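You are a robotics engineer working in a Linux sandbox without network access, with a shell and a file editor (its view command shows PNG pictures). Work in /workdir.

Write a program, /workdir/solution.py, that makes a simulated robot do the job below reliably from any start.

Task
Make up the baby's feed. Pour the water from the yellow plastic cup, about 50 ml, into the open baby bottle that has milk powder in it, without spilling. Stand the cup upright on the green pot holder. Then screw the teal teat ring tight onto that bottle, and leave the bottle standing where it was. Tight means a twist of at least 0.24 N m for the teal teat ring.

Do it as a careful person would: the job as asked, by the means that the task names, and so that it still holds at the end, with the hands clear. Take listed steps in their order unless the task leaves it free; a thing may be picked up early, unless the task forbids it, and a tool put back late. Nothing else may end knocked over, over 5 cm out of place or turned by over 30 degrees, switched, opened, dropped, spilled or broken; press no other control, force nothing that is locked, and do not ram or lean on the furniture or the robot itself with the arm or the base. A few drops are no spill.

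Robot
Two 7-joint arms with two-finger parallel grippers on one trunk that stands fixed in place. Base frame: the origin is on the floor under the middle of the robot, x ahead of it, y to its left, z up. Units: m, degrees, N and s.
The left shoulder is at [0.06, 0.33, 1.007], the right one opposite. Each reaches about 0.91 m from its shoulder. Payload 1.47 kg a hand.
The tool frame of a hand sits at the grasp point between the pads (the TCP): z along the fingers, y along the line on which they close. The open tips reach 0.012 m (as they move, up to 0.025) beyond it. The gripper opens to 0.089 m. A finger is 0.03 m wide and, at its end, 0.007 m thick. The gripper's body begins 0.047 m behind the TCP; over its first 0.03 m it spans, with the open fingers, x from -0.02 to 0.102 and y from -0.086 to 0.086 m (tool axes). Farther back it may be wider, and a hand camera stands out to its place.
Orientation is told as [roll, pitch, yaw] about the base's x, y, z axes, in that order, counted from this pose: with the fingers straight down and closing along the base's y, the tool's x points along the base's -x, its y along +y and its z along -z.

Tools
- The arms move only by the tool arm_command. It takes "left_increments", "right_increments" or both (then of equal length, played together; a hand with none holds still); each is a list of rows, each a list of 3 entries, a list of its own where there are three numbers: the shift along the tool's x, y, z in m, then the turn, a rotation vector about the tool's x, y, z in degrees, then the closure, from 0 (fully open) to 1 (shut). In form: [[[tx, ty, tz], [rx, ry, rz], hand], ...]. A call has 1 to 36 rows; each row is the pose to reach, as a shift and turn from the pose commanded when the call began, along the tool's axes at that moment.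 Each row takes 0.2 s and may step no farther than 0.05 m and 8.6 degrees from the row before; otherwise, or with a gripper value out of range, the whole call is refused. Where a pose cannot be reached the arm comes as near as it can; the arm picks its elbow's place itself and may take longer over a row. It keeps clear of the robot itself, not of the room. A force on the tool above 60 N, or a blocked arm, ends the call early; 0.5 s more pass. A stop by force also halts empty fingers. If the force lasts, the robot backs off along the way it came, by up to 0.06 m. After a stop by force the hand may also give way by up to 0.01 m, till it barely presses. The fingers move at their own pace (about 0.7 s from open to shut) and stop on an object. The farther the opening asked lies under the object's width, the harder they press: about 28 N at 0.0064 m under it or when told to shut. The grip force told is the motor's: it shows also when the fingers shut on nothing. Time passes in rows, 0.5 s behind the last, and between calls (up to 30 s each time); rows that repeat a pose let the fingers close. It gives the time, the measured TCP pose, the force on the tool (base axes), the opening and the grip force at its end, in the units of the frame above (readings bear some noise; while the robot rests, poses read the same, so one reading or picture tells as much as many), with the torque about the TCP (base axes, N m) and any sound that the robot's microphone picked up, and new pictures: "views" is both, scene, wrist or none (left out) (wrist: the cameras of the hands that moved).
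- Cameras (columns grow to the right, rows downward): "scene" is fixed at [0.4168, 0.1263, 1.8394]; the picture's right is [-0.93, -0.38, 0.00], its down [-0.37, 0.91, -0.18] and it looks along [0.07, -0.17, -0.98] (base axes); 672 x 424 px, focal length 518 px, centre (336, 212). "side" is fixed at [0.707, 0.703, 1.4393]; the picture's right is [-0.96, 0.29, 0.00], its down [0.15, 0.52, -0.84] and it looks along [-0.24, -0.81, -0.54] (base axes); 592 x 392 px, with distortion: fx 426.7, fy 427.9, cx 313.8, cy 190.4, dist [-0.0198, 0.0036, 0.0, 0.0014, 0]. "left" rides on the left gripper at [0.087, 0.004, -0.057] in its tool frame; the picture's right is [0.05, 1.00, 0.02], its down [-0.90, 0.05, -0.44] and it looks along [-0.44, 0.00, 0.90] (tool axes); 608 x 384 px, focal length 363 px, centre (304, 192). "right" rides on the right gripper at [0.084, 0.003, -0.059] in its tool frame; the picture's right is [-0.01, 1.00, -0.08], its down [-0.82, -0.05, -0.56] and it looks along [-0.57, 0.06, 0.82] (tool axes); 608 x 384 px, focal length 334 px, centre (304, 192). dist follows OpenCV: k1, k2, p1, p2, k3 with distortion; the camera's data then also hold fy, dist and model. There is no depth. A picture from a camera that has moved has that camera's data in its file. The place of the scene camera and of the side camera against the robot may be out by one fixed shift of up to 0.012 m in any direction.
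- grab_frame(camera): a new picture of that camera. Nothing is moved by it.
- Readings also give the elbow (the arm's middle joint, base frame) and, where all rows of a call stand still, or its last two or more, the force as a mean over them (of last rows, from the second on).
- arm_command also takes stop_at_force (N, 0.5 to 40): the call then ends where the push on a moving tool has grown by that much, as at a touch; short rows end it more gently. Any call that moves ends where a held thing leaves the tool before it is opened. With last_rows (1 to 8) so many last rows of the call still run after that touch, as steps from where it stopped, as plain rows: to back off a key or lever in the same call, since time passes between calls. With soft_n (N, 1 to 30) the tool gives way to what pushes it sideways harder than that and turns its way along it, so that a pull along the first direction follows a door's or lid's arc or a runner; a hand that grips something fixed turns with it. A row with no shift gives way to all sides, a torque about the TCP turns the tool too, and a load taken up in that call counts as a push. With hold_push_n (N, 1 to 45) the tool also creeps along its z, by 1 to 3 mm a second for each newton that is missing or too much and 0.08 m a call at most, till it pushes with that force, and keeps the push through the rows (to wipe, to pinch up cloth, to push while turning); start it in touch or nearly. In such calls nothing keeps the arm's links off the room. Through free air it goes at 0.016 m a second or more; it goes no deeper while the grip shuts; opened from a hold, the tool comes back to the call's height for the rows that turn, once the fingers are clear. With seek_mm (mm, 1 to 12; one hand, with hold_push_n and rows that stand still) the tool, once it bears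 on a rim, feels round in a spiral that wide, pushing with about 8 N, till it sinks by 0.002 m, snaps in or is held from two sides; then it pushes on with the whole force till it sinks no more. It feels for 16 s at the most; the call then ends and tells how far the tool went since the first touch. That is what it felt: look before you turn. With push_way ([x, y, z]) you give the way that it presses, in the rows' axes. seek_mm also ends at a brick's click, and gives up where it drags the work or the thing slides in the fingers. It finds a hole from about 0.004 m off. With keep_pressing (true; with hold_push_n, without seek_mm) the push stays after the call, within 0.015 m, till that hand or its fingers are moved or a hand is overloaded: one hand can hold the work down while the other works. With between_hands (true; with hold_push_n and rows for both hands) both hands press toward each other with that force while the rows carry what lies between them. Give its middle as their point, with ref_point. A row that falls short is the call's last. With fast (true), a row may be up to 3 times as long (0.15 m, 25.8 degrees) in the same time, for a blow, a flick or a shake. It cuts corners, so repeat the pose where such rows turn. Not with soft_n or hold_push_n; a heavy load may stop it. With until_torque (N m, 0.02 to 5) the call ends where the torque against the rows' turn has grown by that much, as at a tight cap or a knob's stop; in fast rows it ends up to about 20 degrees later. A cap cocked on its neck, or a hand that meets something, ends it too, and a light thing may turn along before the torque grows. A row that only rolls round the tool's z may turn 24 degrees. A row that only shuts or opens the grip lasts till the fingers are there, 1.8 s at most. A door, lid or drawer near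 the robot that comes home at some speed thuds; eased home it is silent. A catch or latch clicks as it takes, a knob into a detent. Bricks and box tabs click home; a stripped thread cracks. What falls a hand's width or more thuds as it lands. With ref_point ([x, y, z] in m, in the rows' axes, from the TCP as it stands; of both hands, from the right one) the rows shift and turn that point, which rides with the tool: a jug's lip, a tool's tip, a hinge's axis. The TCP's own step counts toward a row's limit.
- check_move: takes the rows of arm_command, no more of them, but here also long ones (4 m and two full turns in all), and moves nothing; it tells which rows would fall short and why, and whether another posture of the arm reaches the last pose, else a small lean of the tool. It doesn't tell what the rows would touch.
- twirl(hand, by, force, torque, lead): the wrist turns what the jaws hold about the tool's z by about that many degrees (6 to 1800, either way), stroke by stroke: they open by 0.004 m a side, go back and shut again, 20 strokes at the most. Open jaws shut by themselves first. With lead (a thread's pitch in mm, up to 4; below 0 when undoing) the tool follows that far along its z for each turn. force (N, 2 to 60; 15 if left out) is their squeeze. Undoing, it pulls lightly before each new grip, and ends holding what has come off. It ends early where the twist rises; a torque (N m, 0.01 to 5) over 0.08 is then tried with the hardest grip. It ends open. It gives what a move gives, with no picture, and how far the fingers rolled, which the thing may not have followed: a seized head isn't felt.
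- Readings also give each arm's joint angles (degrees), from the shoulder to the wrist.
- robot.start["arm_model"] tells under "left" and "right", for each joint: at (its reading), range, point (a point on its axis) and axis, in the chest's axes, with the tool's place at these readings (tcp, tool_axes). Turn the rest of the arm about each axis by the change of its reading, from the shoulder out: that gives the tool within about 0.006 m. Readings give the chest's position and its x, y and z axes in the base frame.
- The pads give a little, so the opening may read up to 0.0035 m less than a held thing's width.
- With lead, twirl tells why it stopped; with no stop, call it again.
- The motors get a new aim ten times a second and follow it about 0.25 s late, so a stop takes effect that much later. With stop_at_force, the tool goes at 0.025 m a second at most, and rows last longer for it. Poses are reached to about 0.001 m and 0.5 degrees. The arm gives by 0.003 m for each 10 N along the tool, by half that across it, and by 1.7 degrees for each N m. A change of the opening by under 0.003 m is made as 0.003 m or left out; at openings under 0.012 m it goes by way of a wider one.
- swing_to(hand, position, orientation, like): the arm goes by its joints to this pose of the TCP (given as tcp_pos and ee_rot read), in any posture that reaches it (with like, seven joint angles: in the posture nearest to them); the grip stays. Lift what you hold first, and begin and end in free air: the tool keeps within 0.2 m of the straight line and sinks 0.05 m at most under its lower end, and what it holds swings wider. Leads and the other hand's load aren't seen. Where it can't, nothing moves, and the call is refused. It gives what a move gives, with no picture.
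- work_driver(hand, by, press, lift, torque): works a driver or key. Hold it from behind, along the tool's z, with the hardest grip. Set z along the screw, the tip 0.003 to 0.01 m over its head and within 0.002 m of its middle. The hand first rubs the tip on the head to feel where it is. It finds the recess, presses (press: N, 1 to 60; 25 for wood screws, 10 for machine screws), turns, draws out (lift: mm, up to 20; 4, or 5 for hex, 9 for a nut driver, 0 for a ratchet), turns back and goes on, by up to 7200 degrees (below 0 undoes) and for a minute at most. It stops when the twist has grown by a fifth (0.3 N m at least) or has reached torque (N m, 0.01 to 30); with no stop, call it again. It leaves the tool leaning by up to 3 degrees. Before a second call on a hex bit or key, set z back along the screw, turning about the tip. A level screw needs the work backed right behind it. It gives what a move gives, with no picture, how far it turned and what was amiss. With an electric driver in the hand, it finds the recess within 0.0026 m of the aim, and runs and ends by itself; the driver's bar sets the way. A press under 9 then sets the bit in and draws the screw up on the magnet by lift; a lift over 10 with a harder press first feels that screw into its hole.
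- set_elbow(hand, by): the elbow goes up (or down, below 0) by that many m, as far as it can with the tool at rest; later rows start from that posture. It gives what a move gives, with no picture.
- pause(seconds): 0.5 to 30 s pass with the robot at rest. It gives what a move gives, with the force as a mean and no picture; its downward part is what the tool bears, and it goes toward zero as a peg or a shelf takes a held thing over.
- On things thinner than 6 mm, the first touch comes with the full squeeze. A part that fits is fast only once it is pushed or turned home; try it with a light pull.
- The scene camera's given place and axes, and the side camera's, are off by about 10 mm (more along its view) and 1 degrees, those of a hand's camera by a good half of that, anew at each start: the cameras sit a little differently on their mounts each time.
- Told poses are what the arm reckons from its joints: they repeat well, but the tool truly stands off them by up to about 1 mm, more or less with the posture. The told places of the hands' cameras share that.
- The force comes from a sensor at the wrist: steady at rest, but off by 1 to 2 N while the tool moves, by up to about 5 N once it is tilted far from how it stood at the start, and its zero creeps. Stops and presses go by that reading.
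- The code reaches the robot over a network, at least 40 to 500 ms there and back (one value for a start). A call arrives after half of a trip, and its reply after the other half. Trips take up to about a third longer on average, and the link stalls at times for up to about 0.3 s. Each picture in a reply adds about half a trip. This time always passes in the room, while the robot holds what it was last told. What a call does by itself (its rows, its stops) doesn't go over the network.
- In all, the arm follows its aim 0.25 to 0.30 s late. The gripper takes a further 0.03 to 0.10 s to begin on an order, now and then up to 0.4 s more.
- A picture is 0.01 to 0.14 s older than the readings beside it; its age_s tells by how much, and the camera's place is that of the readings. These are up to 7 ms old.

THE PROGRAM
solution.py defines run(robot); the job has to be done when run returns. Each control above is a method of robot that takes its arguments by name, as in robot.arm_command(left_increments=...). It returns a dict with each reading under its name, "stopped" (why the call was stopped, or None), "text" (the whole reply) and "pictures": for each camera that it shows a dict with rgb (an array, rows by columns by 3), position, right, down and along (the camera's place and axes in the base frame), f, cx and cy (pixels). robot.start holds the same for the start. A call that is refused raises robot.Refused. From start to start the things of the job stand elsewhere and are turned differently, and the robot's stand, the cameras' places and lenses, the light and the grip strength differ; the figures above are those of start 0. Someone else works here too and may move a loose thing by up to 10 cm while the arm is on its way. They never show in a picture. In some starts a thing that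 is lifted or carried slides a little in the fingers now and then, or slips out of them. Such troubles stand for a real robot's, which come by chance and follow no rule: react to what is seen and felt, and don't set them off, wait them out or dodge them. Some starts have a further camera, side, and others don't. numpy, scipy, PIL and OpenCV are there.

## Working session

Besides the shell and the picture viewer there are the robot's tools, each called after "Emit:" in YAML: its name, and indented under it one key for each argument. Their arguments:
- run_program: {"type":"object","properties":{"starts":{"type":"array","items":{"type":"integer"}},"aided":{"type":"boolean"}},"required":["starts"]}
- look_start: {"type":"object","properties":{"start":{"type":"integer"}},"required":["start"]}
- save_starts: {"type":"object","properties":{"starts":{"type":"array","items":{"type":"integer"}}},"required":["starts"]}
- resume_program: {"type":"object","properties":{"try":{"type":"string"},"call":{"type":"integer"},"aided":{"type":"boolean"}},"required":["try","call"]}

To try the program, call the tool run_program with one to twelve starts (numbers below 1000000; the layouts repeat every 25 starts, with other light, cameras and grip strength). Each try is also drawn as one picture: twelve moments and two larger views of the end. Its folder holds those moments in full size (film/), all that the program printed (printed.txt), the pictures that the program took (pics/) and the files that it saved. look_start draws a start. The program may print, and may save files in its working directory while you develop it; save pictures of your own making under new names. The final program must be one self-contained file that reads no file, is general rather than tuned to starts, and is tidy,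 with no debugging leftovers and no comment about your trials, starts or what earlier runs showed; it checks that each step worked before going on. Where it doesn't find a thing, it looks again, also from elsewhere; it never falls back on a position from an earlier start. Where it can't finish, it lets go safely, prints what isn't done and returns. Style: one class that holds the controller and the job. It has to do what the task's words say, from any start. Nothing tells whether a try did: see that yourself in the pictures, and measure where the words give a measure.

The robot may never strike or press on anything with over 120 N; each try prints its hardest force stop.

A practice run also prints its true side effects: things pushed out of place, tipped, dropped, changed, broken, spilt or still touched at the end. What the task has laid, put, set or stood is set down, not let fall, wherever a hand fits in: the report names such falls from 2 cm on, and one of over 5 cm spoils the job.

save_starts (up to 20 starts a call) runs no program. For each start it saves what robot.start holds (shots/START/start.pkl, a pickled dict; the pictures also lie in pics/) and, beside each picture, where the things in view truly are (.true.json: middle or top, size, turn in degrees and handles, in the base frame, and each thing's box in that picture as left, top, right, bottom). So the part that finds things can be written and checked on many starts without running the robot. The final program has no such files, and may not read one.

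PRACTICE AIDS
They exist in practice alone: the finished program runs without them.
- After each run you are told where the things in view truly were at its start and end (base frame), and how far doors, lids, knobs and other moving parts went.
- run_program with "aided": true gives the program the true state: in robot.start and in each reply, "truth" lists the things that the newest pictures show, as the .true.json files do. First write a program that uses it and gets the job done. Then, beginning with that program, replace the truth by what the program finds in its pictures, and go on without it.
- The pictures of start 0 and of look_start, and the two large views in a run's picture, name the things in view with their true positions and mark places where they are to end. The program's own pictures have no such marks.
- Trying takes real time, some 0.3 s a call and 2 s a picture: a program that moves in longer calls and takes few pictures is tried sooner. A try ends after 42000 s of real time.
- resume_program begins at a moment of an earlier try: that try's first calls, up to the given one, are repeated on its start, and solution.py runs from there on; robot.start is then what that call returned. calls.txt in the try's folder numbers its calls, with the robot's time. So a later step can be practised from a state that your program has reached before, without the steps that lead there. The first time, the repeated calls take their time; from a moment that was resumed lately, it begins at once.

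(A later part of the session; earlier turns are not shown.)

```bash
cd /workdir && cat dev/src/a_head.py dev/src/b_plan.py
```

```text
"""Make up a baby's feed: pour the cup into the bottle, stand the cup on the pot holder, screw the teat ring on.

A pose is [x, y, z, heading, roll, dip] in metres and degrees: the fingers point along the heading and `dip`
under the horizon, with the camera on top, and the hand is then rolled about the heading. A path is an array of
poses, a posture is seven joint angles in radians, and a thing's place is the middle of its foot.
"""
import itertools
from types import SimpleNamespace

import cv2
import numpy as np
from scipy import ndimage
from scipy.optimize import least_squares
from scipy.spatial.distance import cdist
from scipy.spatial.transform import Rotation

HANDS = ("left", "right")
CAMERAS = HANDS + ("scene",)
OTHER = {"left": "right", "right": "left"}
INWARD = {"left": -1, "right": 1}  # the way round the vertical in which the first joint counts
UP = np.array([0.0, 0.0, 1.0])
FINGERS_DOWN = np.diag([-1.0, 1.0, -1.0])
FINGERS_AHEAD = np.array([[0.0, 0.0, 1.0], [0.0, -1.0, 0.0], [1.0, 0.0, 0.0]])
OPEN = 0.0887
MOST_ROWS, ROW_SECONDS = 36, 0.2
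SQUEEZE, TOUCH_FORCE = 0.016, 4.0
CAMERA_ON_HAND = (0.088, 0.0, -0.058)
FINGER_SPHERES = 10
MAST = (-0.06, 0.0)
ELBOW_RANGE = (28, 178)
REACH, REACH_FROM_ABOVE = 0.92, 0.71
PARKED = np.radians([-50, -30, 0, 97, 0, 97, 0])

# Views of the counter: bearing from the work (inward), reach, height, heading from the bearing (inward), dip.
SURVEY = ((-62, 0.48, 1.27, 0, 48), (-42, 0.58, 1.27, 0, 48), (-28, 0.62, 1.20, 55, 60), (-16, 0.68, 1.27, 0, 52),
          (-10, 0.42, 1.20, 0, 35), (0, 0.63, 1.17, -45, 75), (12, 0.56, 1.25, 0, 52),
          (5, 0.32, 1.25, 140, 90), (-50, 0.27, 1.25, 165, 90))
MAP_X, MAP_Y, MAP_HEIGHT, CELL = (0.0, 1.2), (-0.95, 0.95), 0.23, 0.005
USUAL_COUNTER = 0.85  # only seeds the search for the counter's height

# Outlines as (radius, height) from the foot up.
OUTLINE = {"cup": ((0.027, 0.0), (0.0365, 0.1)),
           "bottle": ((0.0265, 0.0), (0.0265, 0.092)),
           "ring": ((0.023, 0.0), (0.023, 0.054)),
           "jar": ((0.049, 0.0), (0.049, 0.1))}
PAINTED = {"cup": OUTLINE["cup"], "ring": ((0.0228, 0.0), (0.023, 0.011), (0.0205, 0.0175))}
LIP_INSIDE, LIP_OUTSIDE, LIP_HEIGHT = 0.0155, 0.0187, 0.091
TEAT = ((0.017, 0.018), (0.016, 0.03), (0.008, 0.056))
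MAT_HEIGHT = 0.012
# Colours as (least hue, most hue, least saturation, most saturation, least brightness).
COLOUR = {"cup": (20, 62, 0.5, 1, 30), "ring": (145, 205, 0.3, 1, 30), "mat": (85, 145, 0.24, 1, 30),
          "jar": (12, 65, 0.1, 0.32, 120), "bottle": (12, 65, 0.08, 0.34, 110)}
# Marks as (heights at which the colour shows, radius that it fills, radius at which it has ended).
MARK = {"cup": ((0.05, 0.085), 0.03, 0.06), "ring": ((0.008,), 0.02, 0.03),
        "jar": ((0.025, 0.045), 0.035, 0.06), "bottle": ((0.012,), 0.015, 0.03)}

# Grips as (dip, height over the foot, how far the TCP stays short of the axis), and the openings that go with them.
GRIPS = {"cup": ((20, 0.057, 0.006), (26, 0.059, 0.008)), "bottle": ((20, 0.048, 0.004), (33, 0.048, 0.005)),
         "ring": ((90, 0.025, 0.0),)}
STEADYING_GRIPS = ((8, 0.052, 0.006), (0, 0.063, 0.005))
APPROACH_OPENING = {"cup": OPEN, "bottle": 0.08, "ring": 0.07}
GRIP_WIDTH = {"cup": 0.067, "bottle": 0.05, "ring": 0.045}
WRIST_SEEDS = ((0, 0, 0), (70, 60, -70), (-70, 60, 70), (130, 60, -140), (-130, 60, 140))
HOVER, STAND_OFF, CARRY_HEIGHTS = 0.23, 0.07, (0.04, 0.075, 0.125, 0.22)
RING_LOOSE = 0.056
EASY_COST, SHIFT_COST = 3.0, 4.0
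FULL_TILT, FLOW_TILT = 110, 56
POURING = ((45, 18), (FLOW_TILT, 10), (66, 6), (74, 5), (82, 5), (90, 6), (FULL_TILT, 12))  # (tilt, degrees a second)
ATTEMPTS = 6
RING_SEATED, RING_HOME, THREAD_LEAD, STROKE, TIGHT_TORQUE = 0.085, 0.079, 0.003, 70, 0.4


def axes_of(poses):
    """Tool axes (as columns) of one pose or of an array of poses."""
    angles = np.asarray(poses, float)[..., 3:]
    turns = Rotation.from_euler("ZXY", angles.reshape(-1, 3), degrees=True).as_matrix()
    return turns.reshape(angles.shape + (3,)) @ FINGERS_AHEAD


def pose_of(position, axes, like=np.zeros(6)):
    """The pose with these tool axes; of its two spellings, the one whose roll is on the same side of 90 as like's."""
    heading, roll, dip = Rotation.from_matrix(axes @ FINGERS_AHEAD.T).as_euler("ZXY", degrees=True)
    if abs(like[4]) > 60 and abs(wrap(heading - like[3])) > 90:
        heading, roll, dip = wrap(np.array([heading + 180, 180 - roll, dip + 180]))
    return np.r_[position, heading, roll, dip]


def along(heading):
    heading = np.radians(heading)
    return np.stack([np.cos(heading), np.sin(heading), 0 * heading], -1)


def distance(first, second):
    """Distance over the counter, without the height."""
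    return np.linalg.norm(np.asarray(first)[..., :2] - np.asarray(second)[..., :2], axis=-1)


def shifted(pose, shift):
    return pose + np.r_[shift, 0, 0, 0]


def upright(dip):
    """The upward direction in the frame of a tool that dips by so much."""
    return axes_of([0, 0, 0, 0, 0, dip])[2]


def load_of(name, foot, pose):
    return SimpleNamespace(name=name, foot=(foot - pose[:3]) @ axes_of(pose), dip=pose[5])


def foot_of(pose, load):
    return pose[:3] + axes_of(pose) @ load.foot


def standing_pose(load, foot, heading):
    """The pose in which a load stands upright on a place."""
    pose = np.r_[foot, heading, 0, load.dip]
    return shifted(pose, -axes_of(pose) @ load.foot)


def wrap(degrees):
    return (degrees + 180) % 360 - 180


def disc(radius):
    return cv2.getStructuringElement(cv2.MORPH_ELLIPSE, (2 * radius + 1,) * 2)


def opened(mask, radius):
    return cv2.morphologyEx(mask.astype(np.uint8), cv2.MORPH_OPEN, disc(radius))


class FeedMaker:
    """The controller and the job. A step that did not work raises RuntimeError, and the job takes it up anew."""

    def __init__(self, robot):
        self.robot = robot
        self.readings = robot.start
        self.arms = {hand: self.arm_model(hand) for hand in HANDS}
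        self.aim = {hand: self.measured(hand) for hand in HANDS}
        self.opening = dict.fromkeys(HANDS, OPEN)
        self.mount = {camera: np.zeros(6) for camera in CAMERAS}
        self.casts = {camera: [] for camera in CAMERAS}
        self.top = USUAL_COUNTER
        self.place = {}
        self.distances = self.from_edge = None
        self.held = {}  # for each hand that carries a thing: its name, its foot in the tool frame, its upright dip
        self.astride = {}  # for each hand whose fingers stand round a thing at rest: its name
        self.surveys = 0
        self.home, self.bottle_shifted, self.bottle_turn = None, False, 0.0
        self.poured = self.cup_stood = self.capped = self.tight = False
        self.random = np.random.default_rng(0)

    # ---------------------------------------------------------------- kinematics

    def arm_model(self, hand):
        start = self.robot.start
        model, chest, origin = start["arm_model"][hand], np.array(start["chest axes"]), start["chest position"]
        axes = np.array(model["axis"]) @ chest
        axes /= np.linalg.norm(axes, axis=1, keepdims=True)
        return {"at": np.radians(model["at"]), "range": np.radians(model["range"]).T, "axes": axes,
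                "points": np.array(model["point"]) @ chest + origin, "tcp": np.array(model["tcp"]) @ chest + origin,
                "tool": (np.array(model["tool_axes"]) @ chest).T, "skew": [np.cross(np.eye(3), a) for a in axes]}

    def measured(self, hand, like=np.zeros(6)):
        turn = Rotation.from_euler("xyz", self.readings[hand + "_ee_rot"], degrees=True).as_matrix()
        return pose_of(self.readings[hand + "_tcp_pos"], turn @ FINGERS_DOWN, like)

    def posture(self, hand):
        return np.radians(self.readings[hand + "_joint angles"])

    def width(self, hand):
        return self.readings[hand + "_grip_width"]

    def holder(self, name):
        return next((hand for hand, load in self.held.items() if load.name == name), None)

    def shoulder(self, hand):
        return self.arms[hand]["points"][0]

    def polar(self, hand, points):
        """Bearing and level distance of points from the shoulder."""
        offset = np.asarray(points)[..., :2] - self.shoulder(hand)[:2]
        return np.degrees(np.arctan2(offset[..., 1], offset[..., 0])), np.linalg.norm(offset, axis=-1)

    def forward(self, hand, postures):
        """TCPs, tool axes, joint points and joint axes for a batch of postures."""
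        arm = self.arms[hand]
        angles = np.atleast_2d(postures - arm["at"])[..., None, None]
        turn, shift = np.tile(np.eye(3), (len(angles), 1, 1)), 0
        points, axes = [], []
        for joint, (point, axis, skew) in enumerate(zip(arm["points"], arm["axes"], arm["skew"])):
            points.append(turn @ point + shift)
            axes.append(turn @ axis)
            angle = angles[:, joint]
            turn = turn @ (np.eye(3) + np.sin(angle) * skew + (1 - np.cos(angle)) * (skew @ skew))
            shift = points[-1] - turn @ point
        return turn @ arm["tcp"] + shift, turn @ arm["tool"], np.stack(points, 1), np.stack(axes, 1)

    def inverse(self, hand, postures, poses, rounds):
        """Move postures to poses by least joint motion, as the arm itself does. Also gives what is still missing."""
        postures, wanted = np.atleast_2d(postures), axes_of(poses)
        for _ in range(rounds):
            tcp, tool, points, axes = self.forward(hand, postures)
            turn = Rotation.from_matrix(wanted @ tool.transpose(0, 2, 1)).as_rotvec()
            error = np.hstack([poses[..., :3] - tcp, 0.3 * turn])
            jacobian = np.concatenate([np.cross(axes, tcp[:, None] - points), 0.3 * axes], 2)
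            square = jacobian.transpose(0, 2, 1) @ jacobian + 1e-5 * np.eye(6)
            step = (jacobian @ np.linalg.solve(square, error[..., None]))[..., 0]
            step /= np.maximum(1, np.abs(step).max(1, keepdims=True) / 0.3)
            postures = np.clip(postures + step, *self.arms[hand]["range"])
        return postures, np.linalg.norm(error, axis=1)

    # ---------------------------------------------------------------- clearance

    @staticmethod
    def gripper_spheres(opening):
        """Rows of (x, y, z, radius) in the tool frame; the first FINGER_SPHERES are the fingers."""
        half = opening / 2
        paired = [(x, half + 0.005, z, 0.007) for x in (-0.009, 0.009) for z in (0.012, -0.006)]
        paired += [(0, half + 0.009, -0.03, 0.017), (0, 0.6 * half + 0.04, -0.066, 0.021), (0, 0.028, -0.069, 0.023),
                   (0, 0.022, -0.1, 0.032), (0, 0.012, -0.14, 0.04), (0, 0.048, -0.165, 0.015)]
        single = [(0, 0, -0.069, 0.023), (-0.038, 0, -0.092, 0.018), (-0.038, 0, -0.108, 0.018),
                  (0.092, 0, -0.078, 0.02), (0.062, 0, -0.104, 0.014),
                  (0, 0, -0.19, 0.044), (0, 0, -0.23, 0.044), (0, 0, -0.27, 0.046)]
        return np.array([(x, side * y, z, radius) for x, y, z, radius in paired for side in (1, -1)] + single)

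    def body(self, hand, postures, opening, load=None):
        """Centres (for each posture) and radii of spheres that cover a gripper, its load and its arm."""
        tcp, tool, points, axes = self.forward(hand, postures)
        riding = self.gripper_spheres(opening)
        if load:
            (low, _), (high, height) = OUTLINE[load.name]
            skin = self.circles([(low, 0), (high, height / 2), (high, height)], load.foot, upright(load.dip), 8)
            riding = np.vstack([riding, np.pad(np.vstack([skin, load.foot]), ((0, 0), (0, 1)), constant_values=0.003)])
        shoulder, upper, elbow, wrist = (points[:, joint] for joint in (0, 2, 3, 4))
        forearm = axes[:, 4] * np.sign(np.sum(axes[:, 4] * (wrist - elbow), 1, keepdims=True))
        links = [(wrist, 0.048), (wrist + 0.06 * axes[:, 5], 0.048), (wrist + 0.04 * axes[:, 5] - 0.09 * forearm, 0.05),
                 (wrist - 0.17 * forearm, 0.055), (wrist - 0.25 * forearm, 0.06), (wrist - 0.33 * forearm, 0.07),
                 (elbow, 0.1), ((shoulder + upper) / 2, 0.085), (shoulder, 0.1)]
        centres = np.concatenate([tcp[:, None] + riding[:, :3] @ tool.transpose(0, 2, 1),
                                  np.stack([centre for centre, _ in links], 1)], 1)
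        return centres, np.r_[riding[:, 3], [radius for _, radius in links]]

    @staticmethod
    def outside_cylinder(points, foot, radius, height):
        out, over = distance(points, foot) - radius, points[..., 2] - foot[2] - height
        return np.where((out > 0) & (over > 0), np.hypot(out, over), np.maximum(out, over))

    def room(self, points, ignore=()):
        """Distance of points from everything that stands on the counter."""
        index = (points - [MAP_X[0], MAP_Y[0], self.top + 0.005]) / [CELL, CELL, 0.01]
        gap = ndimage.map_coordinates(self.distances, np.moveaxis(index[..., [2, 0, 1]], -1, 0), order=1, mode="nearest")
        for name in (OUTLINE.keys() & self.place.keys()) - set(ignore):
            radius, height = OUTLINE[name][1]
            if name == "bottle" and self.capped:
                height = RING_SEATED + OUTLINE["ring"][1][1]
            gap = np.minimum(gap, self.outside_cylinder(points, self.place[name], radius, height))
        return gap

    def clearance(self, hand, postures, opening, ignore=(), load=None, partner=None):
        """Least gap between an arm and its surroundings; the counter, which is known best, counts threefold."""
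        centres, radii = self.body(hand, postures, opening, load)
        centres, radii = centres[:, :-2], radii[:-2]
        gap = self.room(centres, (*ignore, load.name) if load else ignore)
        gap = np.minimum(gap, distance(centres, MAST) - 0.04)
        for side in HANDS:
            gap = np.minimum(gap, self.outside_cylinder(centres, self.shoulder(side), 0.11, 0.07))
        other = OTHER[hand]
        others, sizes = partner or self.body(other, self.posture(other), self.width(other), self.held.get(other))
        between = cdist(centres.reshape(-1, 3), others[0, FINGER_SPHERES:]) - sizes[FINGER_SPHERES:]
        gap = np.minimum(gap, between.min(1).reshape(gap.shape))
        return np.minimum(gap - radii, 3 * (centres[..., 2] - radii - self.top)).min(1)

    # ---------------------------------------------------------------- planning

    def trace(self, hand, postures, paths, opening, **surroundings):
        """Follow a batch of paths in thought. Gives the last postures, and costs: infinite where a path can't be run."""
        paths = np.asarray(paths)
        postures = np.array(np.broadcast_to(postures, (len(paths), 7)))
        low, high = self.arms[hand]["range"].copy()
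        low[3], high[3] = np.radians(ELBOW_RANGE)
        steps = [paths[:, 0]]
        for leg in range(1, paths.shape[1]):
            change = paths[:, leg] - paths[:, leg - 1]
            count = int(np.ceil(max(np.linalg.norm(change[:, :3], axis=1).max() / 0.03, np.abs(change[:, 3:]).max() / 12)))
            steps += [paths[:, leg - 1] + change * step / count for step in range(1, count + 1)]
        costs = np.zeros(len(paths))
        for poses in steps:
            alive = np.flatnonzero(np.isfinite(costs))
            if not alive.size:
                break
            reached, missing = self.inverse(hand, postures[alive], poses[alive], 3)
            stride = np.degrees(np.abs(reached - postures[alive]).max(1))
            margin = np.degrees(np.minimum(reached - low, high - reached).min(1))
            gap = self.clearance(hand, reached, opening, **surroundings)
            cost = (np.maximum([2 - gap / 0.015, 1.2 - margin / 20, stride / 20 - 1], 0) ** 2).sum(0)
            cost[(missing > 0.002) | (gap < 0.004) | (margin < 3) | (stride > 45)] = np.inf
            postures[alive], costs[alive] = reached, np.maximum(costs[alive], cost)
        return postures, costs

    def trace_carry(self, hand, posture, paths, load, partner=None):
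        """As trace, with a load that counts once the first, upright leg is over."""
        paths, opening = np.array(paths), GRIP_WIDTH[load.name]
        postures, lifting = self.trace(hand, posture, paths[:, :2], opening, ignore=[load.name], partner=partner)
        postures, costs = self.trace(hand, postures, paths[:, 1:], opening, load=load, partner=partner)
        return postures, costs + lifting / 4

    def ranked(self, costs, **columns):
        """The ways that can be run, best first. A little chance keeps a second attempt from repeating the first."""
        costs = costs + self.random.uniform(0, 0.05, len(costs))
        return [SimpleNamespace(cost=costs[index], **{name: column[index] for name, column in columns.items()})
                for index in np.argsort(costs) if np.isfinite(costs[index])]

    @staticmethod
    def best(ways, sequel, tries):
        """Of the first ways, the one that is cheapest together with the best of its sequel(way), as a list."""
        chosen = []
        for way in ways[:tries]:
            if chosen and chosen[0].cost < way.cost + 1:
                break
            rest = sequel(way)
            if rest and (not chosen or way.cost + rest[0].cost < chosen[0].cost):
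                way.cost += rest[0].cost
                chosen = [way]
        return chosen

    def retreat(self, hand, pose):
        """The path from a grasp back along the fingers and then up into free air."""
        back = shifted(pose, -STAND_OFF * axes_of(pose)[:, 2])
        bearing, reach = self.polar(hand, back)
        pull_in = max(0, reach - np.interp(pose[5], (30, 90), (0.8, 0.56)))
        return np.array([pose, back, shifted(back, max(0, self.top + HOVER - back[2]) * UP - pull_in * along(bearing))])

    def carry_path(self, hand, start, end, load, height):
        """Up till the load's foot is at a height over the counter, round the shoulder, and to over the end."""
        first, last = (shifted(pose, (self.top + height - foot_of(pose, load)[2]) * UP) for pose in (start, end))
        bearings, reaches = self.polar(hand, [first, last])
        middle = (first + last) / 2
        middle[:2] = (self.shoulder(hand) + reaches.mean() * along(bearings.mean()))[:2]
        return np.array([start, first, middle, last])

    def headings(self, hand, foot, dip):
        return self.polar(hand, foot)[0] + (np.arange(-165, 166, 15) if dip > 60 else np.arange(-105, 106, 15))

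    def ways_to_grasp(self, hand, name, grips, partner=None):
        foot, paths, seeds = self.place[name], [], []
        for dip, height, short in grips:
            for heading in self.headings(hand, foot, dip):
                pose = np.r_[foot + height * UP - short * along(heading), heading, 0, dip]
                bearing = self.polar(hand, pose[:3] - 0.25 * axes_of(pose)[:, 2])[0]
                for wrist in [(0, 90, INWARD[hand] * (bearing - heading))] if dip > 60 else WRIST_SEEDS:
                    paths.append(self.retreat(hand, pose))
                    seeds.append(np.radians([INWARD[hand] * bearing, 20, 0, 90, *wrist]))
        paths = np.array(paths)
        postures, _ = self.inverse(hand, np.array(seeds), paths[:, 0], 25)
        distinct = np.unique(np.c_[paths[:, 0], np.round(postures[:, 4] / 1.5)], axis=0, return_index=True)[1]
        paths, postures = paths[distinct], postures[distinct]
        entries, costs = self.trace(hand, postures, paths, APPROACH_OPENING[name], ignore=[name], partner=partner)
        costs += entries ** 2 @ [0, 0, 0.15, 0, 0.04, 0, 0.02]
        return self.ranked(costs, hand=[hand] * len(paths), path=paths[:, ::-1], entry=entries, posture=postures,
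                           load=[load_of(name, foot, path[0]) for path in paths])

    def ways_to_stand(self, hand, pose, posture, load, foot, turn=None):
        """Ways to carry a load to a place and leave it there; with turn, those that turn it by that much come first."""
        options = list(itertools.product(self.headings(hand, foot, load.dip), CARRY_HEIGHTS))
        ends = [standing_pose(load, foot, heading) for heading, _ in options]
        paths = [self.carry_path(hand, pose, end, load, height) for end, (_, height) in zip(ends, options)]
        postures, costs = self.trace_carry(hand, posture, paths, load)
        leaving = [np.vstack([path[-1], self.retreat(hand, end)]) for path, end in zip(paths, ends)]
        costs += self.trace(hand, postures, leaving, APPROACH_OPENING[load.name], ignore=[load.name])[1]
        headings, heights = np.transpose(options)
        costs += 5 * heights + np.abs(headings - pose[3]) / 400
        if turn is not None:
            costs += np.minimum(3, ((headings - pose[3] - turn) / 20) ** 2)
        return self.ranked(costs, path=paths)

    def pouring_pose(self, load, heading, side, height, tilt):
        """The cup starts upright beside the bottle, at a height, and its lip sinks over the mouth as it tilts."""
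        radius, tall = OUTLINE["cup"][1]
        lip = load.foot + tall * upright(load.dip) + [0, side * radius, 0]
        over = np.interp(tilt, (0, 40, FLOW_TILT, 72), (height + tall - LIP_HEIGHT, 0.035, 0.015, 0.009))
        back = np.interp(tilt, (0, 40, FLOW_TILT), (0.06, 0.02, 0.007))
        pose = np.r_[self.place["bottle"] + (LIP_HEIGHT + over) * UP + back * along(heading + side * 90),
                     heading, side * tilt, load.dip]
        return shifted(pose, -axes_of(pose) @ lip)

    def ways_to_pour(self, hand, pose, posture, load):
        options = list(itertools.product(self.headings(hand, self.place["bottle"], load.dip), (1, -1), CARRY_HEIGHTS))
        tilting = [[self.pouring_pose(load, *option, tilt) for tilt in (0, 20, 40, FLOW_TILT, 80, FULL_TILT)]
                   for option in options]
        paths = [self.carry_path(hand, pose, poses[0], load, option[2]) for poses, option in zip(tilting, options)]
        postures, costs = self.trace_carry(hand, posture, paths, load)
        costs += self.trace(hand, postures, tilting, GRIP_WIDTH["cup"], load=load, ignore=["bottle"])[1]
        costs += [4 * height + abs(heading - pose[3]) / 400 for heading, _, height in options]
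        return self.ranked(costs, path=paths, posture=postures, option=options)

    def ways_to_cap(self, hand, pose, posture, load, holder_heading, partner=None):
        """Ways to bring the ring over the held bottle, with room for the strokes and the camera away from the holder."""
        foot = self.place["bottle"]
        bearing = self.polar(hand, foot)[0]
        paths, strokes, costs = [], [], []
        gates = [np.zeros(3)] + [0.1 * along(holder_heading + turn) for turn in range(-90, 91, 45)]
        for offset, gate, height in itertools.product((-10, 0, 10), gates, (0.12, 0.2)):
            end = standing_pose(load, foot + RING_HOME * UP, bearing + wrap(holder_heading - bearing) + offset)
            over = shifted(end, (0.12 - RING_HOME) * UP)
            paths.append(np.vstack([self.carry_path(hand, pose, shifted(end, gate), load, height), over]))
            strokes.append([over] + [end + [0, 0, 0, turn, 0, 0] for turn in (0, STROKE / 2, -STROKE / 2)])
            costs.append(3 * height + 3 * np.linalg.norm(gate))
        postures, carrying = self.trace_carry(hand, posture, paths, load, partner)
        _, turning = self.trace(hand, postures, strokes, RING_LOOSE, ignore=["ring", "bottle"], partner=partner)
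        return self.ranked(costs + carrying + turning / 2, path=paths)

    def plan_pouring(self):
        """The best grasp of the cup from which it can be poured and then stood on the pot holder, or None."""
        def pour_and_stand(grasp):
            pours = self.ways_to_pour(grasp.hand, grasp.path[-1], grasp.posture, grasp.load)
            return self.best(pours, lambda pour: self.ways_to_stand(
                grasp.hand, pour.path[-1], pour.posture, grasp.load, self.place["mat"]), 3)

        return self.best_grasp("cup", [self.place["bottle"], self.place["mat"]], pour_and_stand)

    def plan_shift(self, name, foot, turn=None):
        return self.best_grasp(name, [foot], lambda grasp: self.ways_to_stand(
            grasp.hand, grasp.path[-1], grasp.posture, grasp.load, foot, turn))

    def best_grasp(self, name, goals, sequel):
        hands = [hand for hand in HANDS if self.polar(hand, [self.place[name], *goals])[1].max() < REACH]
        ways = [way for hand in hands for way in self.best(self.ways_to_grasp(hand, name, GRIPS[name]), sequel, 6)]
        return min(ways, key=lambda way: way.cost, default=None)

    def ways_to_fetch_ring(self, hand, holder_heading, partner=None):
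        return self.best(self.ways_to_grasp(hand, "ring", GRIPS["ring"], partner), lambda grasp: self.ways_to_cap(
            hand, grasp.path[-1], grasp.posture, grasp.load, holder_heading, partner), 3)

    def plan_capping(self):
        """The best grasp to steady the bottle while the other hand fetches the ring and screws it on, or None."""
        def fetch_ring(hold):
            holder = self.body(hold.hand, hold.posture, GRIP_WIDTH["bottle"])
            return self.ways_to_fetch_ring(OTHER[hold.hand], hold.path[-1, 3], holder)

        things = [self.place["bottle"], self.place["ring"]]
        hands = [hand for hand in HANDS if self.polar(OTHER[hand], things)[1].max() < REACH_FROM_ABOVE]
        ways = [way for hand in hands
                for way in self.best(self.ways_to_grasp(hand, "bottle", STEADYING_GRIPS), fetch_ring, 4)]
        return min(ways, key=lambda way: way.cost, default=None)

    def free_spots(self, name):
        """Places on the bare counter with room for a thing, first those that are roomy, near it and handy."""
        spots = self.grid(CELL, self.top)[::4, ::4][self.from_edge[::4, ::4] > 0.06]
        room = self.room(spots, [name])
        near, far = np.sort([self.polar(hand, spots)[1] for hand in HANDS], 0)
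        costs = (distance(spots, self.place[name]) - 4 * np.minimum(room, 0.11)
                 + 3 * np.maximum([near - 0.6, far - 0.72, 0.55 - far], 0).sum(0))
        costs[room < 0.055] = np.inf
        while np.isfinite(costs.min()):
            spot = spots[costs.argmin()]
            yield spot
            costs[distance(spots, spot) < 0.06] = np.inf

    def cost_if(self, plan, **places):
        """What a plan would cost if things stood at these places."""
        actual, self.place = self.place, {**self.place, **places}
        way = plan()
        self.place = actual
        return way.cost if way else np.inf

    def handier_spot(self, name, cost_at, cost_now):
        """A spot to which it pays to shift a thing, by cost_at(spot), or None."""
        chosen, lowest = None, cost_now - SHIFT_COST
        for spot in itertools.islice(self.free_spots(name), 8):
            if lowest < EASY_COST:
                break
            cost = cost_at(spot)
            if cost < lowest:
                cost += self.cost_if(lambda: self.plan_shift(name, spot, 0)) / 2
            if cost < lowest:
                chosen, lowest = spot, cost - 1
        return chosen
```

```bash
cd /workdir && cat dev/src/c_vision.py
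```

```text
    # ---------------------------------------------------------------- pictures

    def look(self, camera, learn_cast=False):
        return self.view_of(camera, self.robot.grab_frame(camera=camera)["pictures"][camera], learn_cast)

    def view_of(self, camera, picture, learn_cast):
        """A picture without its colour cast, with the camera's data and a mask of what the robot leaves in sight."""
        rgb, f, cx, cy = picture["rgb"], picture["f"], picture["cx"], picture["cy"]
        if picture.get("dist") is not None:
            lens = np.array([[f, 0, cx], [0, picture.get("fy", f), cy], [0, 0, 1.0]])
            rgb = cv2.undistort(rgb, lens, np.array(picture["dist"]), None, np.array([[f, 0, cx], [0, f, cy], lens[2]]))
        rgb = rgb.astype(np.float32)
        view = {"camera": camera, "origin": np.array(picture["position"]), "f": f, "centre": np.array([cx, cy]) - 0.5,
                "axes": np.stack([picture["right"], picture["down"], picture["along"]], 1),
                "light": np.log(rgb.mean(2) + 15)}
        view["clear"] = self.not_robot(view)
        smooth = cv2.GaussianBlur(rgb, (0, 0), 0.8) + 4
        if learn_cast:
            tints = np.log(smooth[view["clear"] > 0][::7])
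            tints -= tints.mean(1, keepdims=True)
            cast = np.zeros(3)
            for radius in (0.3, 0.15, 0.1):
                cast = np.median(np.vstack([tints[np.linalg.norm(tints - cast, axis=1) < radius], cast]), 0)
            self.casts[camera].append(cast)
        view["rgb"] = smooth / np.exp(np.median(self.casts[camera], 0)).astype(np.float32)
        view["hsv"] = cv2.cvtColor(view["rgb"], cv2.COLOR_RGB2HSV)
        return view

    def not_robot(self, view):
        clear, camera = np.ones(view["light"].shape, np.float32), view["camera"]
        if camera in HANDS and self.holder("cup") != camera:
            pose, half = self.measured(camera), self.width(camera) / 2
            tip = 0.033 - 0.38 * half
            finger = np.array(list(itertools.product((-0.019, 0.019), (half - 0.002, half + 0.018), (-0.03, tip))))
            for side in (1, -1):
                clear *= 1 - self.covered(view, finger * [1, side, 1] @ axes_of(pose).T + pose[:3])
        if camera not in HANDS:
            for hand in HANDS:
                centres, radii = self.body(hand, self.posture(hand), self.width(hand))
                sizes = view["f"] * radii / np.linalg.norm(centres[0] - view["origin"], axis=1)
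                for (column, row), size in zip(self.project(view, centres[0]), sizes):
                    cv2.circle(clear, (int(column), int(row)), int(size) + 3, 0, -1)
        return clear

    def camera_pose(self, view, mount=None):
        correction = (mount or self.mount)[view["camera"]]
        return (view["origin"] + view["axes"] @ correction[:3],
                view["axes"] @ Rotation.from_rotvec(correction[3:]).as_matrix())

    def project(self, view, points):
        origin, axes = self.camera_pose(view)
        seen = (np.asarray(points) - origin) @ axes
        return seen[..., :2] / np.maximum(seen[..., 2:], 1e-3) * view["f"] + view["centre"]

    def back_project(self, view, pixels, level, mount=None):
        origin, axes = self.camera_pose(view, mount)
        rays = (pixels - view["centre"]) / view["f"] @ axes[:, :2].T + axes[:, 2]
        return origin + rays * (level - origin[2]) / rays[..., 2:]

    def covered(self, view, points):
        """Mask of the convex body that these points span."""
        hull = cv2.convexHull(np.clip(self.project(view, points), -5000, 5000).round().astype(np.int32))
        return cv2.fillConvexPoly(np.zeros(view["light"].shape, np.uint8), hull, 1)

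    def sample(self, view, image, points):
        """What an image of that view shows at a two-dimensional array of points; zero outside it."""
        pixels = self.project(view, points).astype(np.float32)
        return cv2.remap(image.astype(np.float32), pixels[..., 0], pixels[..., 1], cv2.INTER_LINEAR)

    @staticmethod
    def grid(cell, level, x_range=MAP_X, y_range=MAP_Y):
        x, y = np.meshgrid(np.arange(*x_range, cell), np.arange(*y_range, cell), indexing="ij")
        return np.stack([x, y, np.full_like(x, level)], -1)

    @staticmethod
    def coloured(view, name, strictness=1.0):
        least, most, pale, deep, brightness = COLOUR[name]
        return cv2.inRange(view["hsv"], (least, pale * strictness, brightness), (most, deep, 999)) > 0

    def texture(self, view, grid, cell, usable):
        """The fine pattern of a view laid on a level grid, and where it is valid."""
        valid = self.sample(view, cv2.erode(view["clear"] * usable, np.ones((7, 7))), grid) > 0.99
        valid = valid.astype(np.float32)
        light = self.sample(view, view["light"], grid) * valid
        fine, broad = (cv2.GaussianBlur(light, (0, 0), sigma) / (cv2.GaussianBlur(valid, (0, 0), sigma) + 1e-6)
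                       for sigma in (0.0012 / cell, 0.006 / cell))
        return np.tanh((fine - broad) / 0.05) * valid, valid

    # ---------------------------------------------------------------- the counter

    @staticmethod
    def peak(scores):
        """Offset of a clear correlation peak from the middle, in cells, or None."""
        row, column = np.unravel_index(scores.argmax(), scores.shape)
        if scores[row, column] < 0.55 or min(row, column) == 0 or max(row, column) == len(scores) - 1:
            return None
        near = scores[row - 1:row + 2, column - 1:column + 2]
        slope = np.array([near[2, 1] - near[0, 1], near[1, 2] - near[1, 0]]) / 2
        mixed = (near[2, 2] + near[0, 0] - near[0, 2] - near[2, 0]) / 4
        curve = 2 * near[1, 1] * np.eye(2) - [[near[2, 1] + near[0, 1], mixed], [mixed, near[1, 2] + near[1, 0]]]
        flat, sharp = np.linalg.eigvalsh(curve)
        return np.array([row, column]) - len(scores) // 2 + np.linalg.solve(curve, slope) if flat > 0.3 * sharp else None

    def matches(self, views, cell, half, reach):
        """Pixels at which pairs of views show the same patches of the counter's pattern."""
        grid, edge, stride = self.grid(cell, self.top), half + reach, int(0.045 / cell)
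        patterns, whole = [], []
        for view in views:
            pattern, valid = self.texture(view, grid, cell, view["hsv"][..., 1] < 0.22)
            patterns.append(pattern)
            whole.append(cv2.blur(valid, (2 * half + 1,) * 2)[edge:-edge:stride, edge:-edge:stride] > 0.97)
        for a, b in itertools.combinations(range(len(views)), 2):
            pairs = []
            for row, column in np.argwhere(whole[a] & whole[b]) * stride + edge:
                patch = patterns[a][row - half:row + half + 1, column - half:column + half + 1]
                area = patterns[b][row - edge:row + edge + 1, column - edge:column + edge + 1]
                offset = self.peak(cv2.matchTemplate(area, patch, cv2.TM_CCOEFF_NORMED))
                if offset is not None:
                    pairs.append([grid[row, column], grid[row, column] + np.r_[offset * cell, 0]])
            if pairs:
                first, second = np.transpose(pairs, (1, 0, 2))
                yield views[a], self.project(views[a], first), views[b], self.project(views[b], second)

    def calibrate(self, views):
        """Find the counter's height and how each camera truly sits, so that all views agree on the pattern."""
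        def disagreement(values, matches, spread):
            level, mount = values[0], dict(zip(CAMERAS, values[1:].reshape(3, 6)))
            gaps = [self.back_project(a, in_a, level, mount) - self.back_project(b, in_b, level, mount)
                    for a, in_a, b, in_b in matches]
            return np.r_[np.vstack(gaps)[:, :2].ravel(), values[1:] * spread / 0.02]

        for cell, half, reach, spread in ((0.003, 12, 16, 0.004), (0.0015, 16, 5, 0.0005)):
            matches = list(self.matches(views, cell, half, reach))
            if len(matches) < len(views):
                raise RuntimeError("the views of the counter do not match")
            values = least_squares(disagreement, np.hstack([self.top] + [self.mount[camera] for camera in CAMERAS]),
                                   args=(matches, spread), loss="cauchy", f_scale=spread, max_nfev=25).x
            self.top, self.mount = values[0], dict(zip(CAMERAS, values[1:].reshape(3, 6)))

    def surface_masks(self, views, grid, cell, counter):
        """For each view, the cells of a level grid at which it shows the same pattern as the other views."""
        def blur(image, sigma=0.007):
            return cv2.GaussianBlur(image, (0, 0), sigma / cell)

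        most_saturation = 0.22 if counter else 2
        layers = [self.texture(view, grid, cell, view["hsv"][..., 1] < most_saturation) for view in views]
        valid = np.array([layer[1] for layer in layers])
        if counter:
            bright = [self.sample(view, view["light"], grid) > np.median(view["light"]) + 0.5 for view in views]
            valid *= cv2.dilate(opened((bright * valid).sum(0) > 0.7 * valid.sum(0), 4), disc(3)) == 0
        patterns = np.array([pattern / np.sqrt(blur(pattern ** 2, 0.004) + 1e-3) for pattern, _ in layers]) * valid
        agreement = valid.copy()
        for _ in range(2):
            weighted = patterns * np.clip(agreement, 0.1, 1) ** 2
            total = weighted.sum(0)
            for index, pattern in enumerate(patterns):
                rest = (total - weighted[index]) * valid[index]
                agreement[index] = blur(pattern * rest) / np.sqrt(blur(pattern ** 2) * blur(rest ** 2) + 1e-4)
        masks = []
        for agreed in agreement * valid > 0.6:
            _, labels, stats, _ = cv2.connectedComponentsWithStats(opened(agreed, 3))
            large = stats[:, cv2.CC_STAT_AREA] * cell ** 2 > (0.08 if counter else 0.06) ** 2
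            masks.append((large[labels] & (labels > 0)).astype(np.uint8))
        return masks

    def map_obstacles(self, views, middle):
        """Space is free where some view looks through it on the counter or on a flat thing; the rest is in the way."""
        heights, cells = np.arange(0, MAP_HEIGHT, 0.01) + 0.005, self.grid(CELL, self.top)[..., :2]
        free = np.zeros((len(heights),) + cells.shape[:2], np.uint8)
        for level in (MAT_HEIGHT, 0):
            grid = self.grid(CELL / 2, self.top + level)
            masks = self.surface_masks(views, grid, CELL / 2, level == 0)
            for view, mask in zip(views, masks):
                if level:
                    mask |= opened(self.sample(view, self.coloured(view, "mat") * view["clear"], grid) > 0.5, 4)
                origin = self.camera_pose(view)[0]
                for index in np.flatnonzero(heights > level):
                    stretch = (origin[2] - self.top - level) / (origin[2] - self.top - heights[index])
                    at = ((origin[:2] + (cells - origin[:2]) * stretch - cells[0, 0]) * 2 / CELL).astype(np.float32)
                    free[index] |= cv2.remap(mask, at[..., 1], at[..., 0], cv2.INTER_NEAREST)
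        labels, _ = ndimage.label(np.any(masks, 0)[::2, ::2] & (distance(cells, middle) < 0.55))
        bare = cells[labels == 1 + np.argmax(np.bincount(labels.ravel())[1:])]
        normals = along(np.arange(-70, 70, 0.5))[:, :2]
        depths = normals @ bare.T
        edges = np.percentile(depths, 0.3, axis=1)
        front = np.argmax((depths < edges[:, None] + 0.02).sum(1))
        self.from_edge = cells @ normals[front] - edges[front]

        for name in OUTLINE.keys() & self.place.keys():
            free[:, distance(cells, self.place[name]) < OUTLINE[name][1][0] + 0.022] = 1
        solid = np.zeros((len(heights) + 12,) + cells.shape[:2], bool)
        support = (self.from_edge > 0.03).astype(np.uint8)
        for index in range(len(heights)):
            support = opened(support & (free[index] == 0) & (self.from_edge > 0), 1)
            solid[:index + 2] |= support > 0
            support = cv2.dilate(support, disc(1))
        self.distances = ndimage.distance_transform_edt(~solid, (0.01, CELL, CELL)).astype(np.float32)

    # ---------------------------------------------------------------- finding things

    def votes(self, views, images, grid):
        """Mean of one image per view over the views that show each point of a grid."""
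        clear = [self.sample(view, view["clear"], grid) for view in views]
        total = sum(self.sample(view, image, grid) * weight for view, image, weight in zip(views, images, clear))
        return total / (sum(clear) + 0.05 * len(views))

    def marks(self, views, name, level, count):
        """The places at which the views best agree on a patch of the thing's colour and size."""
        heights, inner, outer = MARK[name]
        core, gap = disc(round(inner / CELL)), round(outer / CELL)
        surround = disc(gap + 3) - np.pad(disc(gap), 3)
        masks = [self.coloured(view, name) for view in views]
        layers = [self.votes(views, masks, self.grid(CELL, level + height)) for height in heights]
        scores = np.min([cv2.filter2D(votes, -1, core / core.sum()) - cv2.filter2D(votes, -1, surround / surround.sum())
                         for votes in layers], 0)
        cells = self.grid(CELL, level)
        for _ in range(count):
            row, column = np.unravel_index(scores.argmax(), scores.shape)
            self.score = scores[row, column]
            if scores[row, column] < 0.22:
                return
            yield cells[row, column]
            cv2.circle(scores, (int(column), int(row)), gap, 0, -1)

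    @staticmethod
    def circles(outline, foot=0.0, axis=UP, count=72):
        """Points on a body of revolution that stands on a foot, along an axis."""
        first = np.cross(axis, np.eye(3)[np.argmin(np.abs(axis))])
        first /= np.linalg.norm(first)
        spokes = along(np.arange(count) * 360 / count) @ [first, np.cross(axis, first), axis]
        return np.vstack([radius * spokes + height * axis for radius, height in outline]) + foot

    def edge_pixels(self, view, name, foot, axis, slack):
        """Pixels on the outer edge of the thing's colour near where it is expected, except where it is cut off."""
        (low_radius, low), *_, (high_radius, high) = PAINTED[name]
        widened = ((low_radius + slack, low - slack), (high_radius + slack, high + slack))
        region = self.covered(view, self.circles(widened, foot, axis)) * view["clear"]
        if name == "ring":
            region *= 1 - self.covered(view, self.circles(TEAT, foot, axis))
        chroma = view["hsv"][..., 1] * view["hsv"][..., 2] * region * self.coloured(view, name, 0.72)
        patch = opened(chroma > np.maximum(0.45 * cv2.dilate(chroma, disc(3)), 0.08 * chroma.max()), 2)
        if patch.sum() < max(60, 0.1 * region.sum()):
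            return np.zeros((0, 2))
        pixels = np.vstack(cv2.findContours(patch, cv2.RETR_EXTERNAL, cv2.CHAIN_APPROX_NONE)[0])[:, 0]
        columns, rows = pixels.T
        down, right = np.gradient(cv2.GaussianBlur(patch.astype(np.float32), (0, 0), 1.5))
        spokes = pixels - self.project(view, foot + high * axis / 2)
        outer = right[rows, columns] * spokes[:, 0] + down[rows, columns] * spokes[:, 1] < -0.1 * np.hypot(*spokes.T)
        pixels = pixels[outer & (cv2.erode(region, disc(3), borderValue=0)[rows, columns] > 0)]
        return pixels[::max(3, len(pixels) // 80)]

    def fit_outline(self, views, name, stance, priors):
        """Values for which the foot and axis stance(values) give the thing's outline in the views, or None."""
        def outside(values):
            points = self.circles(PAINTED[name], *stance(values))
            return np.hstack([(pixels @ ways - (self.project(view, points) @ ways).max(0)).max(1) / tolerance
                              for view, pixels, tolerance in zip(views, edges, tolerances) if len(pixels)])

        def misfit(values, scale):
            gaps = outside(values) / scale
            return np.r_[gaps / np.sqrt(1 + gaps ** 2 / 4), values / priors]

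        def narrowing(values, scales):
            for scale in scales:
                fit = least_squares(misfit, values, args=(scale,), x_scale=priors, max_nfev=25, ftol=1e-5)
                values = fit.x
            return fit

        ways, values = along(np.arange(0, 360, 3.0))[:, :2].T, np.zeros(len(priors))
        tolerances = [0.5 + 0.0004 * view["f"] / np.linalg.norm(stance(values)[0] - view["origin"]) for view in views]
        for slack, schedules in ((0.015, ((1,), (8, 3, 1))), (0.006, ((1,),))):
            edges = [self.edge_pixels(view, name, *stance(values), slack) for view in views]
            if sum(map(len, edges)) < 15:
                return None
            values = min((narrowing(values, scales) for scales in schedules), key=lambda fit: fit.cost).x
        self.quality = np.mean(np.abs(outside(values)) < 2)
        self.bias = np.median(outside(values))
        return values if self.quality > 0.45 else None

    def fit_standing(self, views, name, near):
        shift = self.fit_outline(views, name, lambda values: (near + np.r_[values, 0], UP), np.array([0.05, 0.05]))
        return None if shift is None else near + np.r_[shift, 0]

    def lip_scores(self, views, feet):
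        """How well the views show the white lip of a bottle that stands on each of these feet."""
        total, count = 0, 0.05 * len(views)
        for view in views:
            rings = [feet[:, None] + self.circles([(radius, LIP_HEIGHT)], count=24)
                     for radius in (LIP_INSIDE - 0.002, (LIP_INSIDE + LIP_OUTSIDE) / 2, LIP_OUTSIDE + 0.002)]
            white = np.log(view["rgb"].min(2) + 15)
            inside, lip, outside = (self.sample(view, white, ring) for ring in rings)
            clear = self.sample(view, cv2.erode(view["clear"], disc(5), borderValue=0), rings[1])
            total += (clear * (np.tanh((lip - inside) / 0.3) + np.tanh((lip - outside) / 0.3)) / 2).mean(1)
            count += clear.mean(1)
        return total / np.maximum(count, 0.8)

    def fit_bottle(self, views, near, reach=0.02):
        """The open bottle's place within reach of a guess, and its score."""
        for cell, reach in ((0.001, reach), (0.0002, 0.002)):
            feet = (near + self.grid(cell, 0, (-reach, reach), (-reach, reach))).reshape(-1, 3)
            scores = self.lip_scores(views, feet)
            near = feet[scores > scores.max() - 0.002].mean(0) if cell < 0.001 else feet[scores.argmax()]
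        self.quality = scores.max()
        return near, scores.max()

    def fit_mat(self, views):
        """The middle of the square pot holder's top, or None."""
        grid = self.grid(CELL / 2, self.top + MAT_HEIGHT)
        green = opened(self.votes(views, [self.coloured(view, "mat") for view in views], grid) > 0.35, 5)
        outlines = cv2.findContours(green, cv2.RETR_EXTERNAL, cv2.CHAIN_APPROX_SIMPLE)[0]
        if not outlines:
            return None
        (column, row), sides, _ = cv2.minAreaRect(max(outlines, key=cv2.contourArea))
        square = min(sides) * CELL / 2 > 0.12 and max(sides) < 1.15 * min(sides)
        return grid[0, 0] + np.array([row, column, 0]) * CELL / 2 if square else None

    def fit_cap(self, views, near):
        """The foot of the ring on a bottle that stands near a place, or None."""
        foot = near + RING_HOME * UP
        shift = self.fit_outline(views, "ring", lambda values: (foot + values, UP), np.array([0.05, 0.05, 0.002]))
        return None if shift is None else foot + shift

    def refit(self, views, name, near):
        """Where the views show a thing standing close to a place, or None."""
        if name == "mat":
            return self.fit_mat(views)
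        if name != "bottle":
            return self.fit_standing(views, name, near)
        if self.capped:
            cap = self.fit_cap(views, near)
            return None if cap is None else np.r_[cap[:2], near[2]]
        place, score = self.fit_bottle(views, near)
        return place if score > 0.25 else None

    def over_mat(self, place, reach=0.09):
        return "mat" in self.place and distance(place, self.place["mat"]) < reach

    def find(self, views, name):
        """Where the views show a thing standing, or None."""
        if name == "mat":
            return self.fit_mat(views)
        if name == "jar":
            return next(self.marks(views, name, self.top, 1), None)
        if name == "bottle" and self.capped:
            fits = (self.refit(views, name, near - RING_HOME * UP)
                    for near in self.marks(views, "ring", self.top + RING_HOME, 3))
            return next((place for place in fits if place is not None), None)
        if name == "bottle":
            fits = [self.fit_bottle(views, near, 0.012) for near in self.marks(views, name, self.top, 5)]
            place, score = max(fits, key=lambda fit: fit[1], default=(None, 0))
            self.score = np.array(sorted(fit[1] * 100 for fit in fits)[-2:])
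            return place if score > 0.3 else None
        fits = (self.fit_standing(views, name, near + MAT_HEIGHT * UP * self.over_mat(near))
                for near in self.marks(views, name, self.top, 3))
        return next((place for place in fits if place is not None), None)
```

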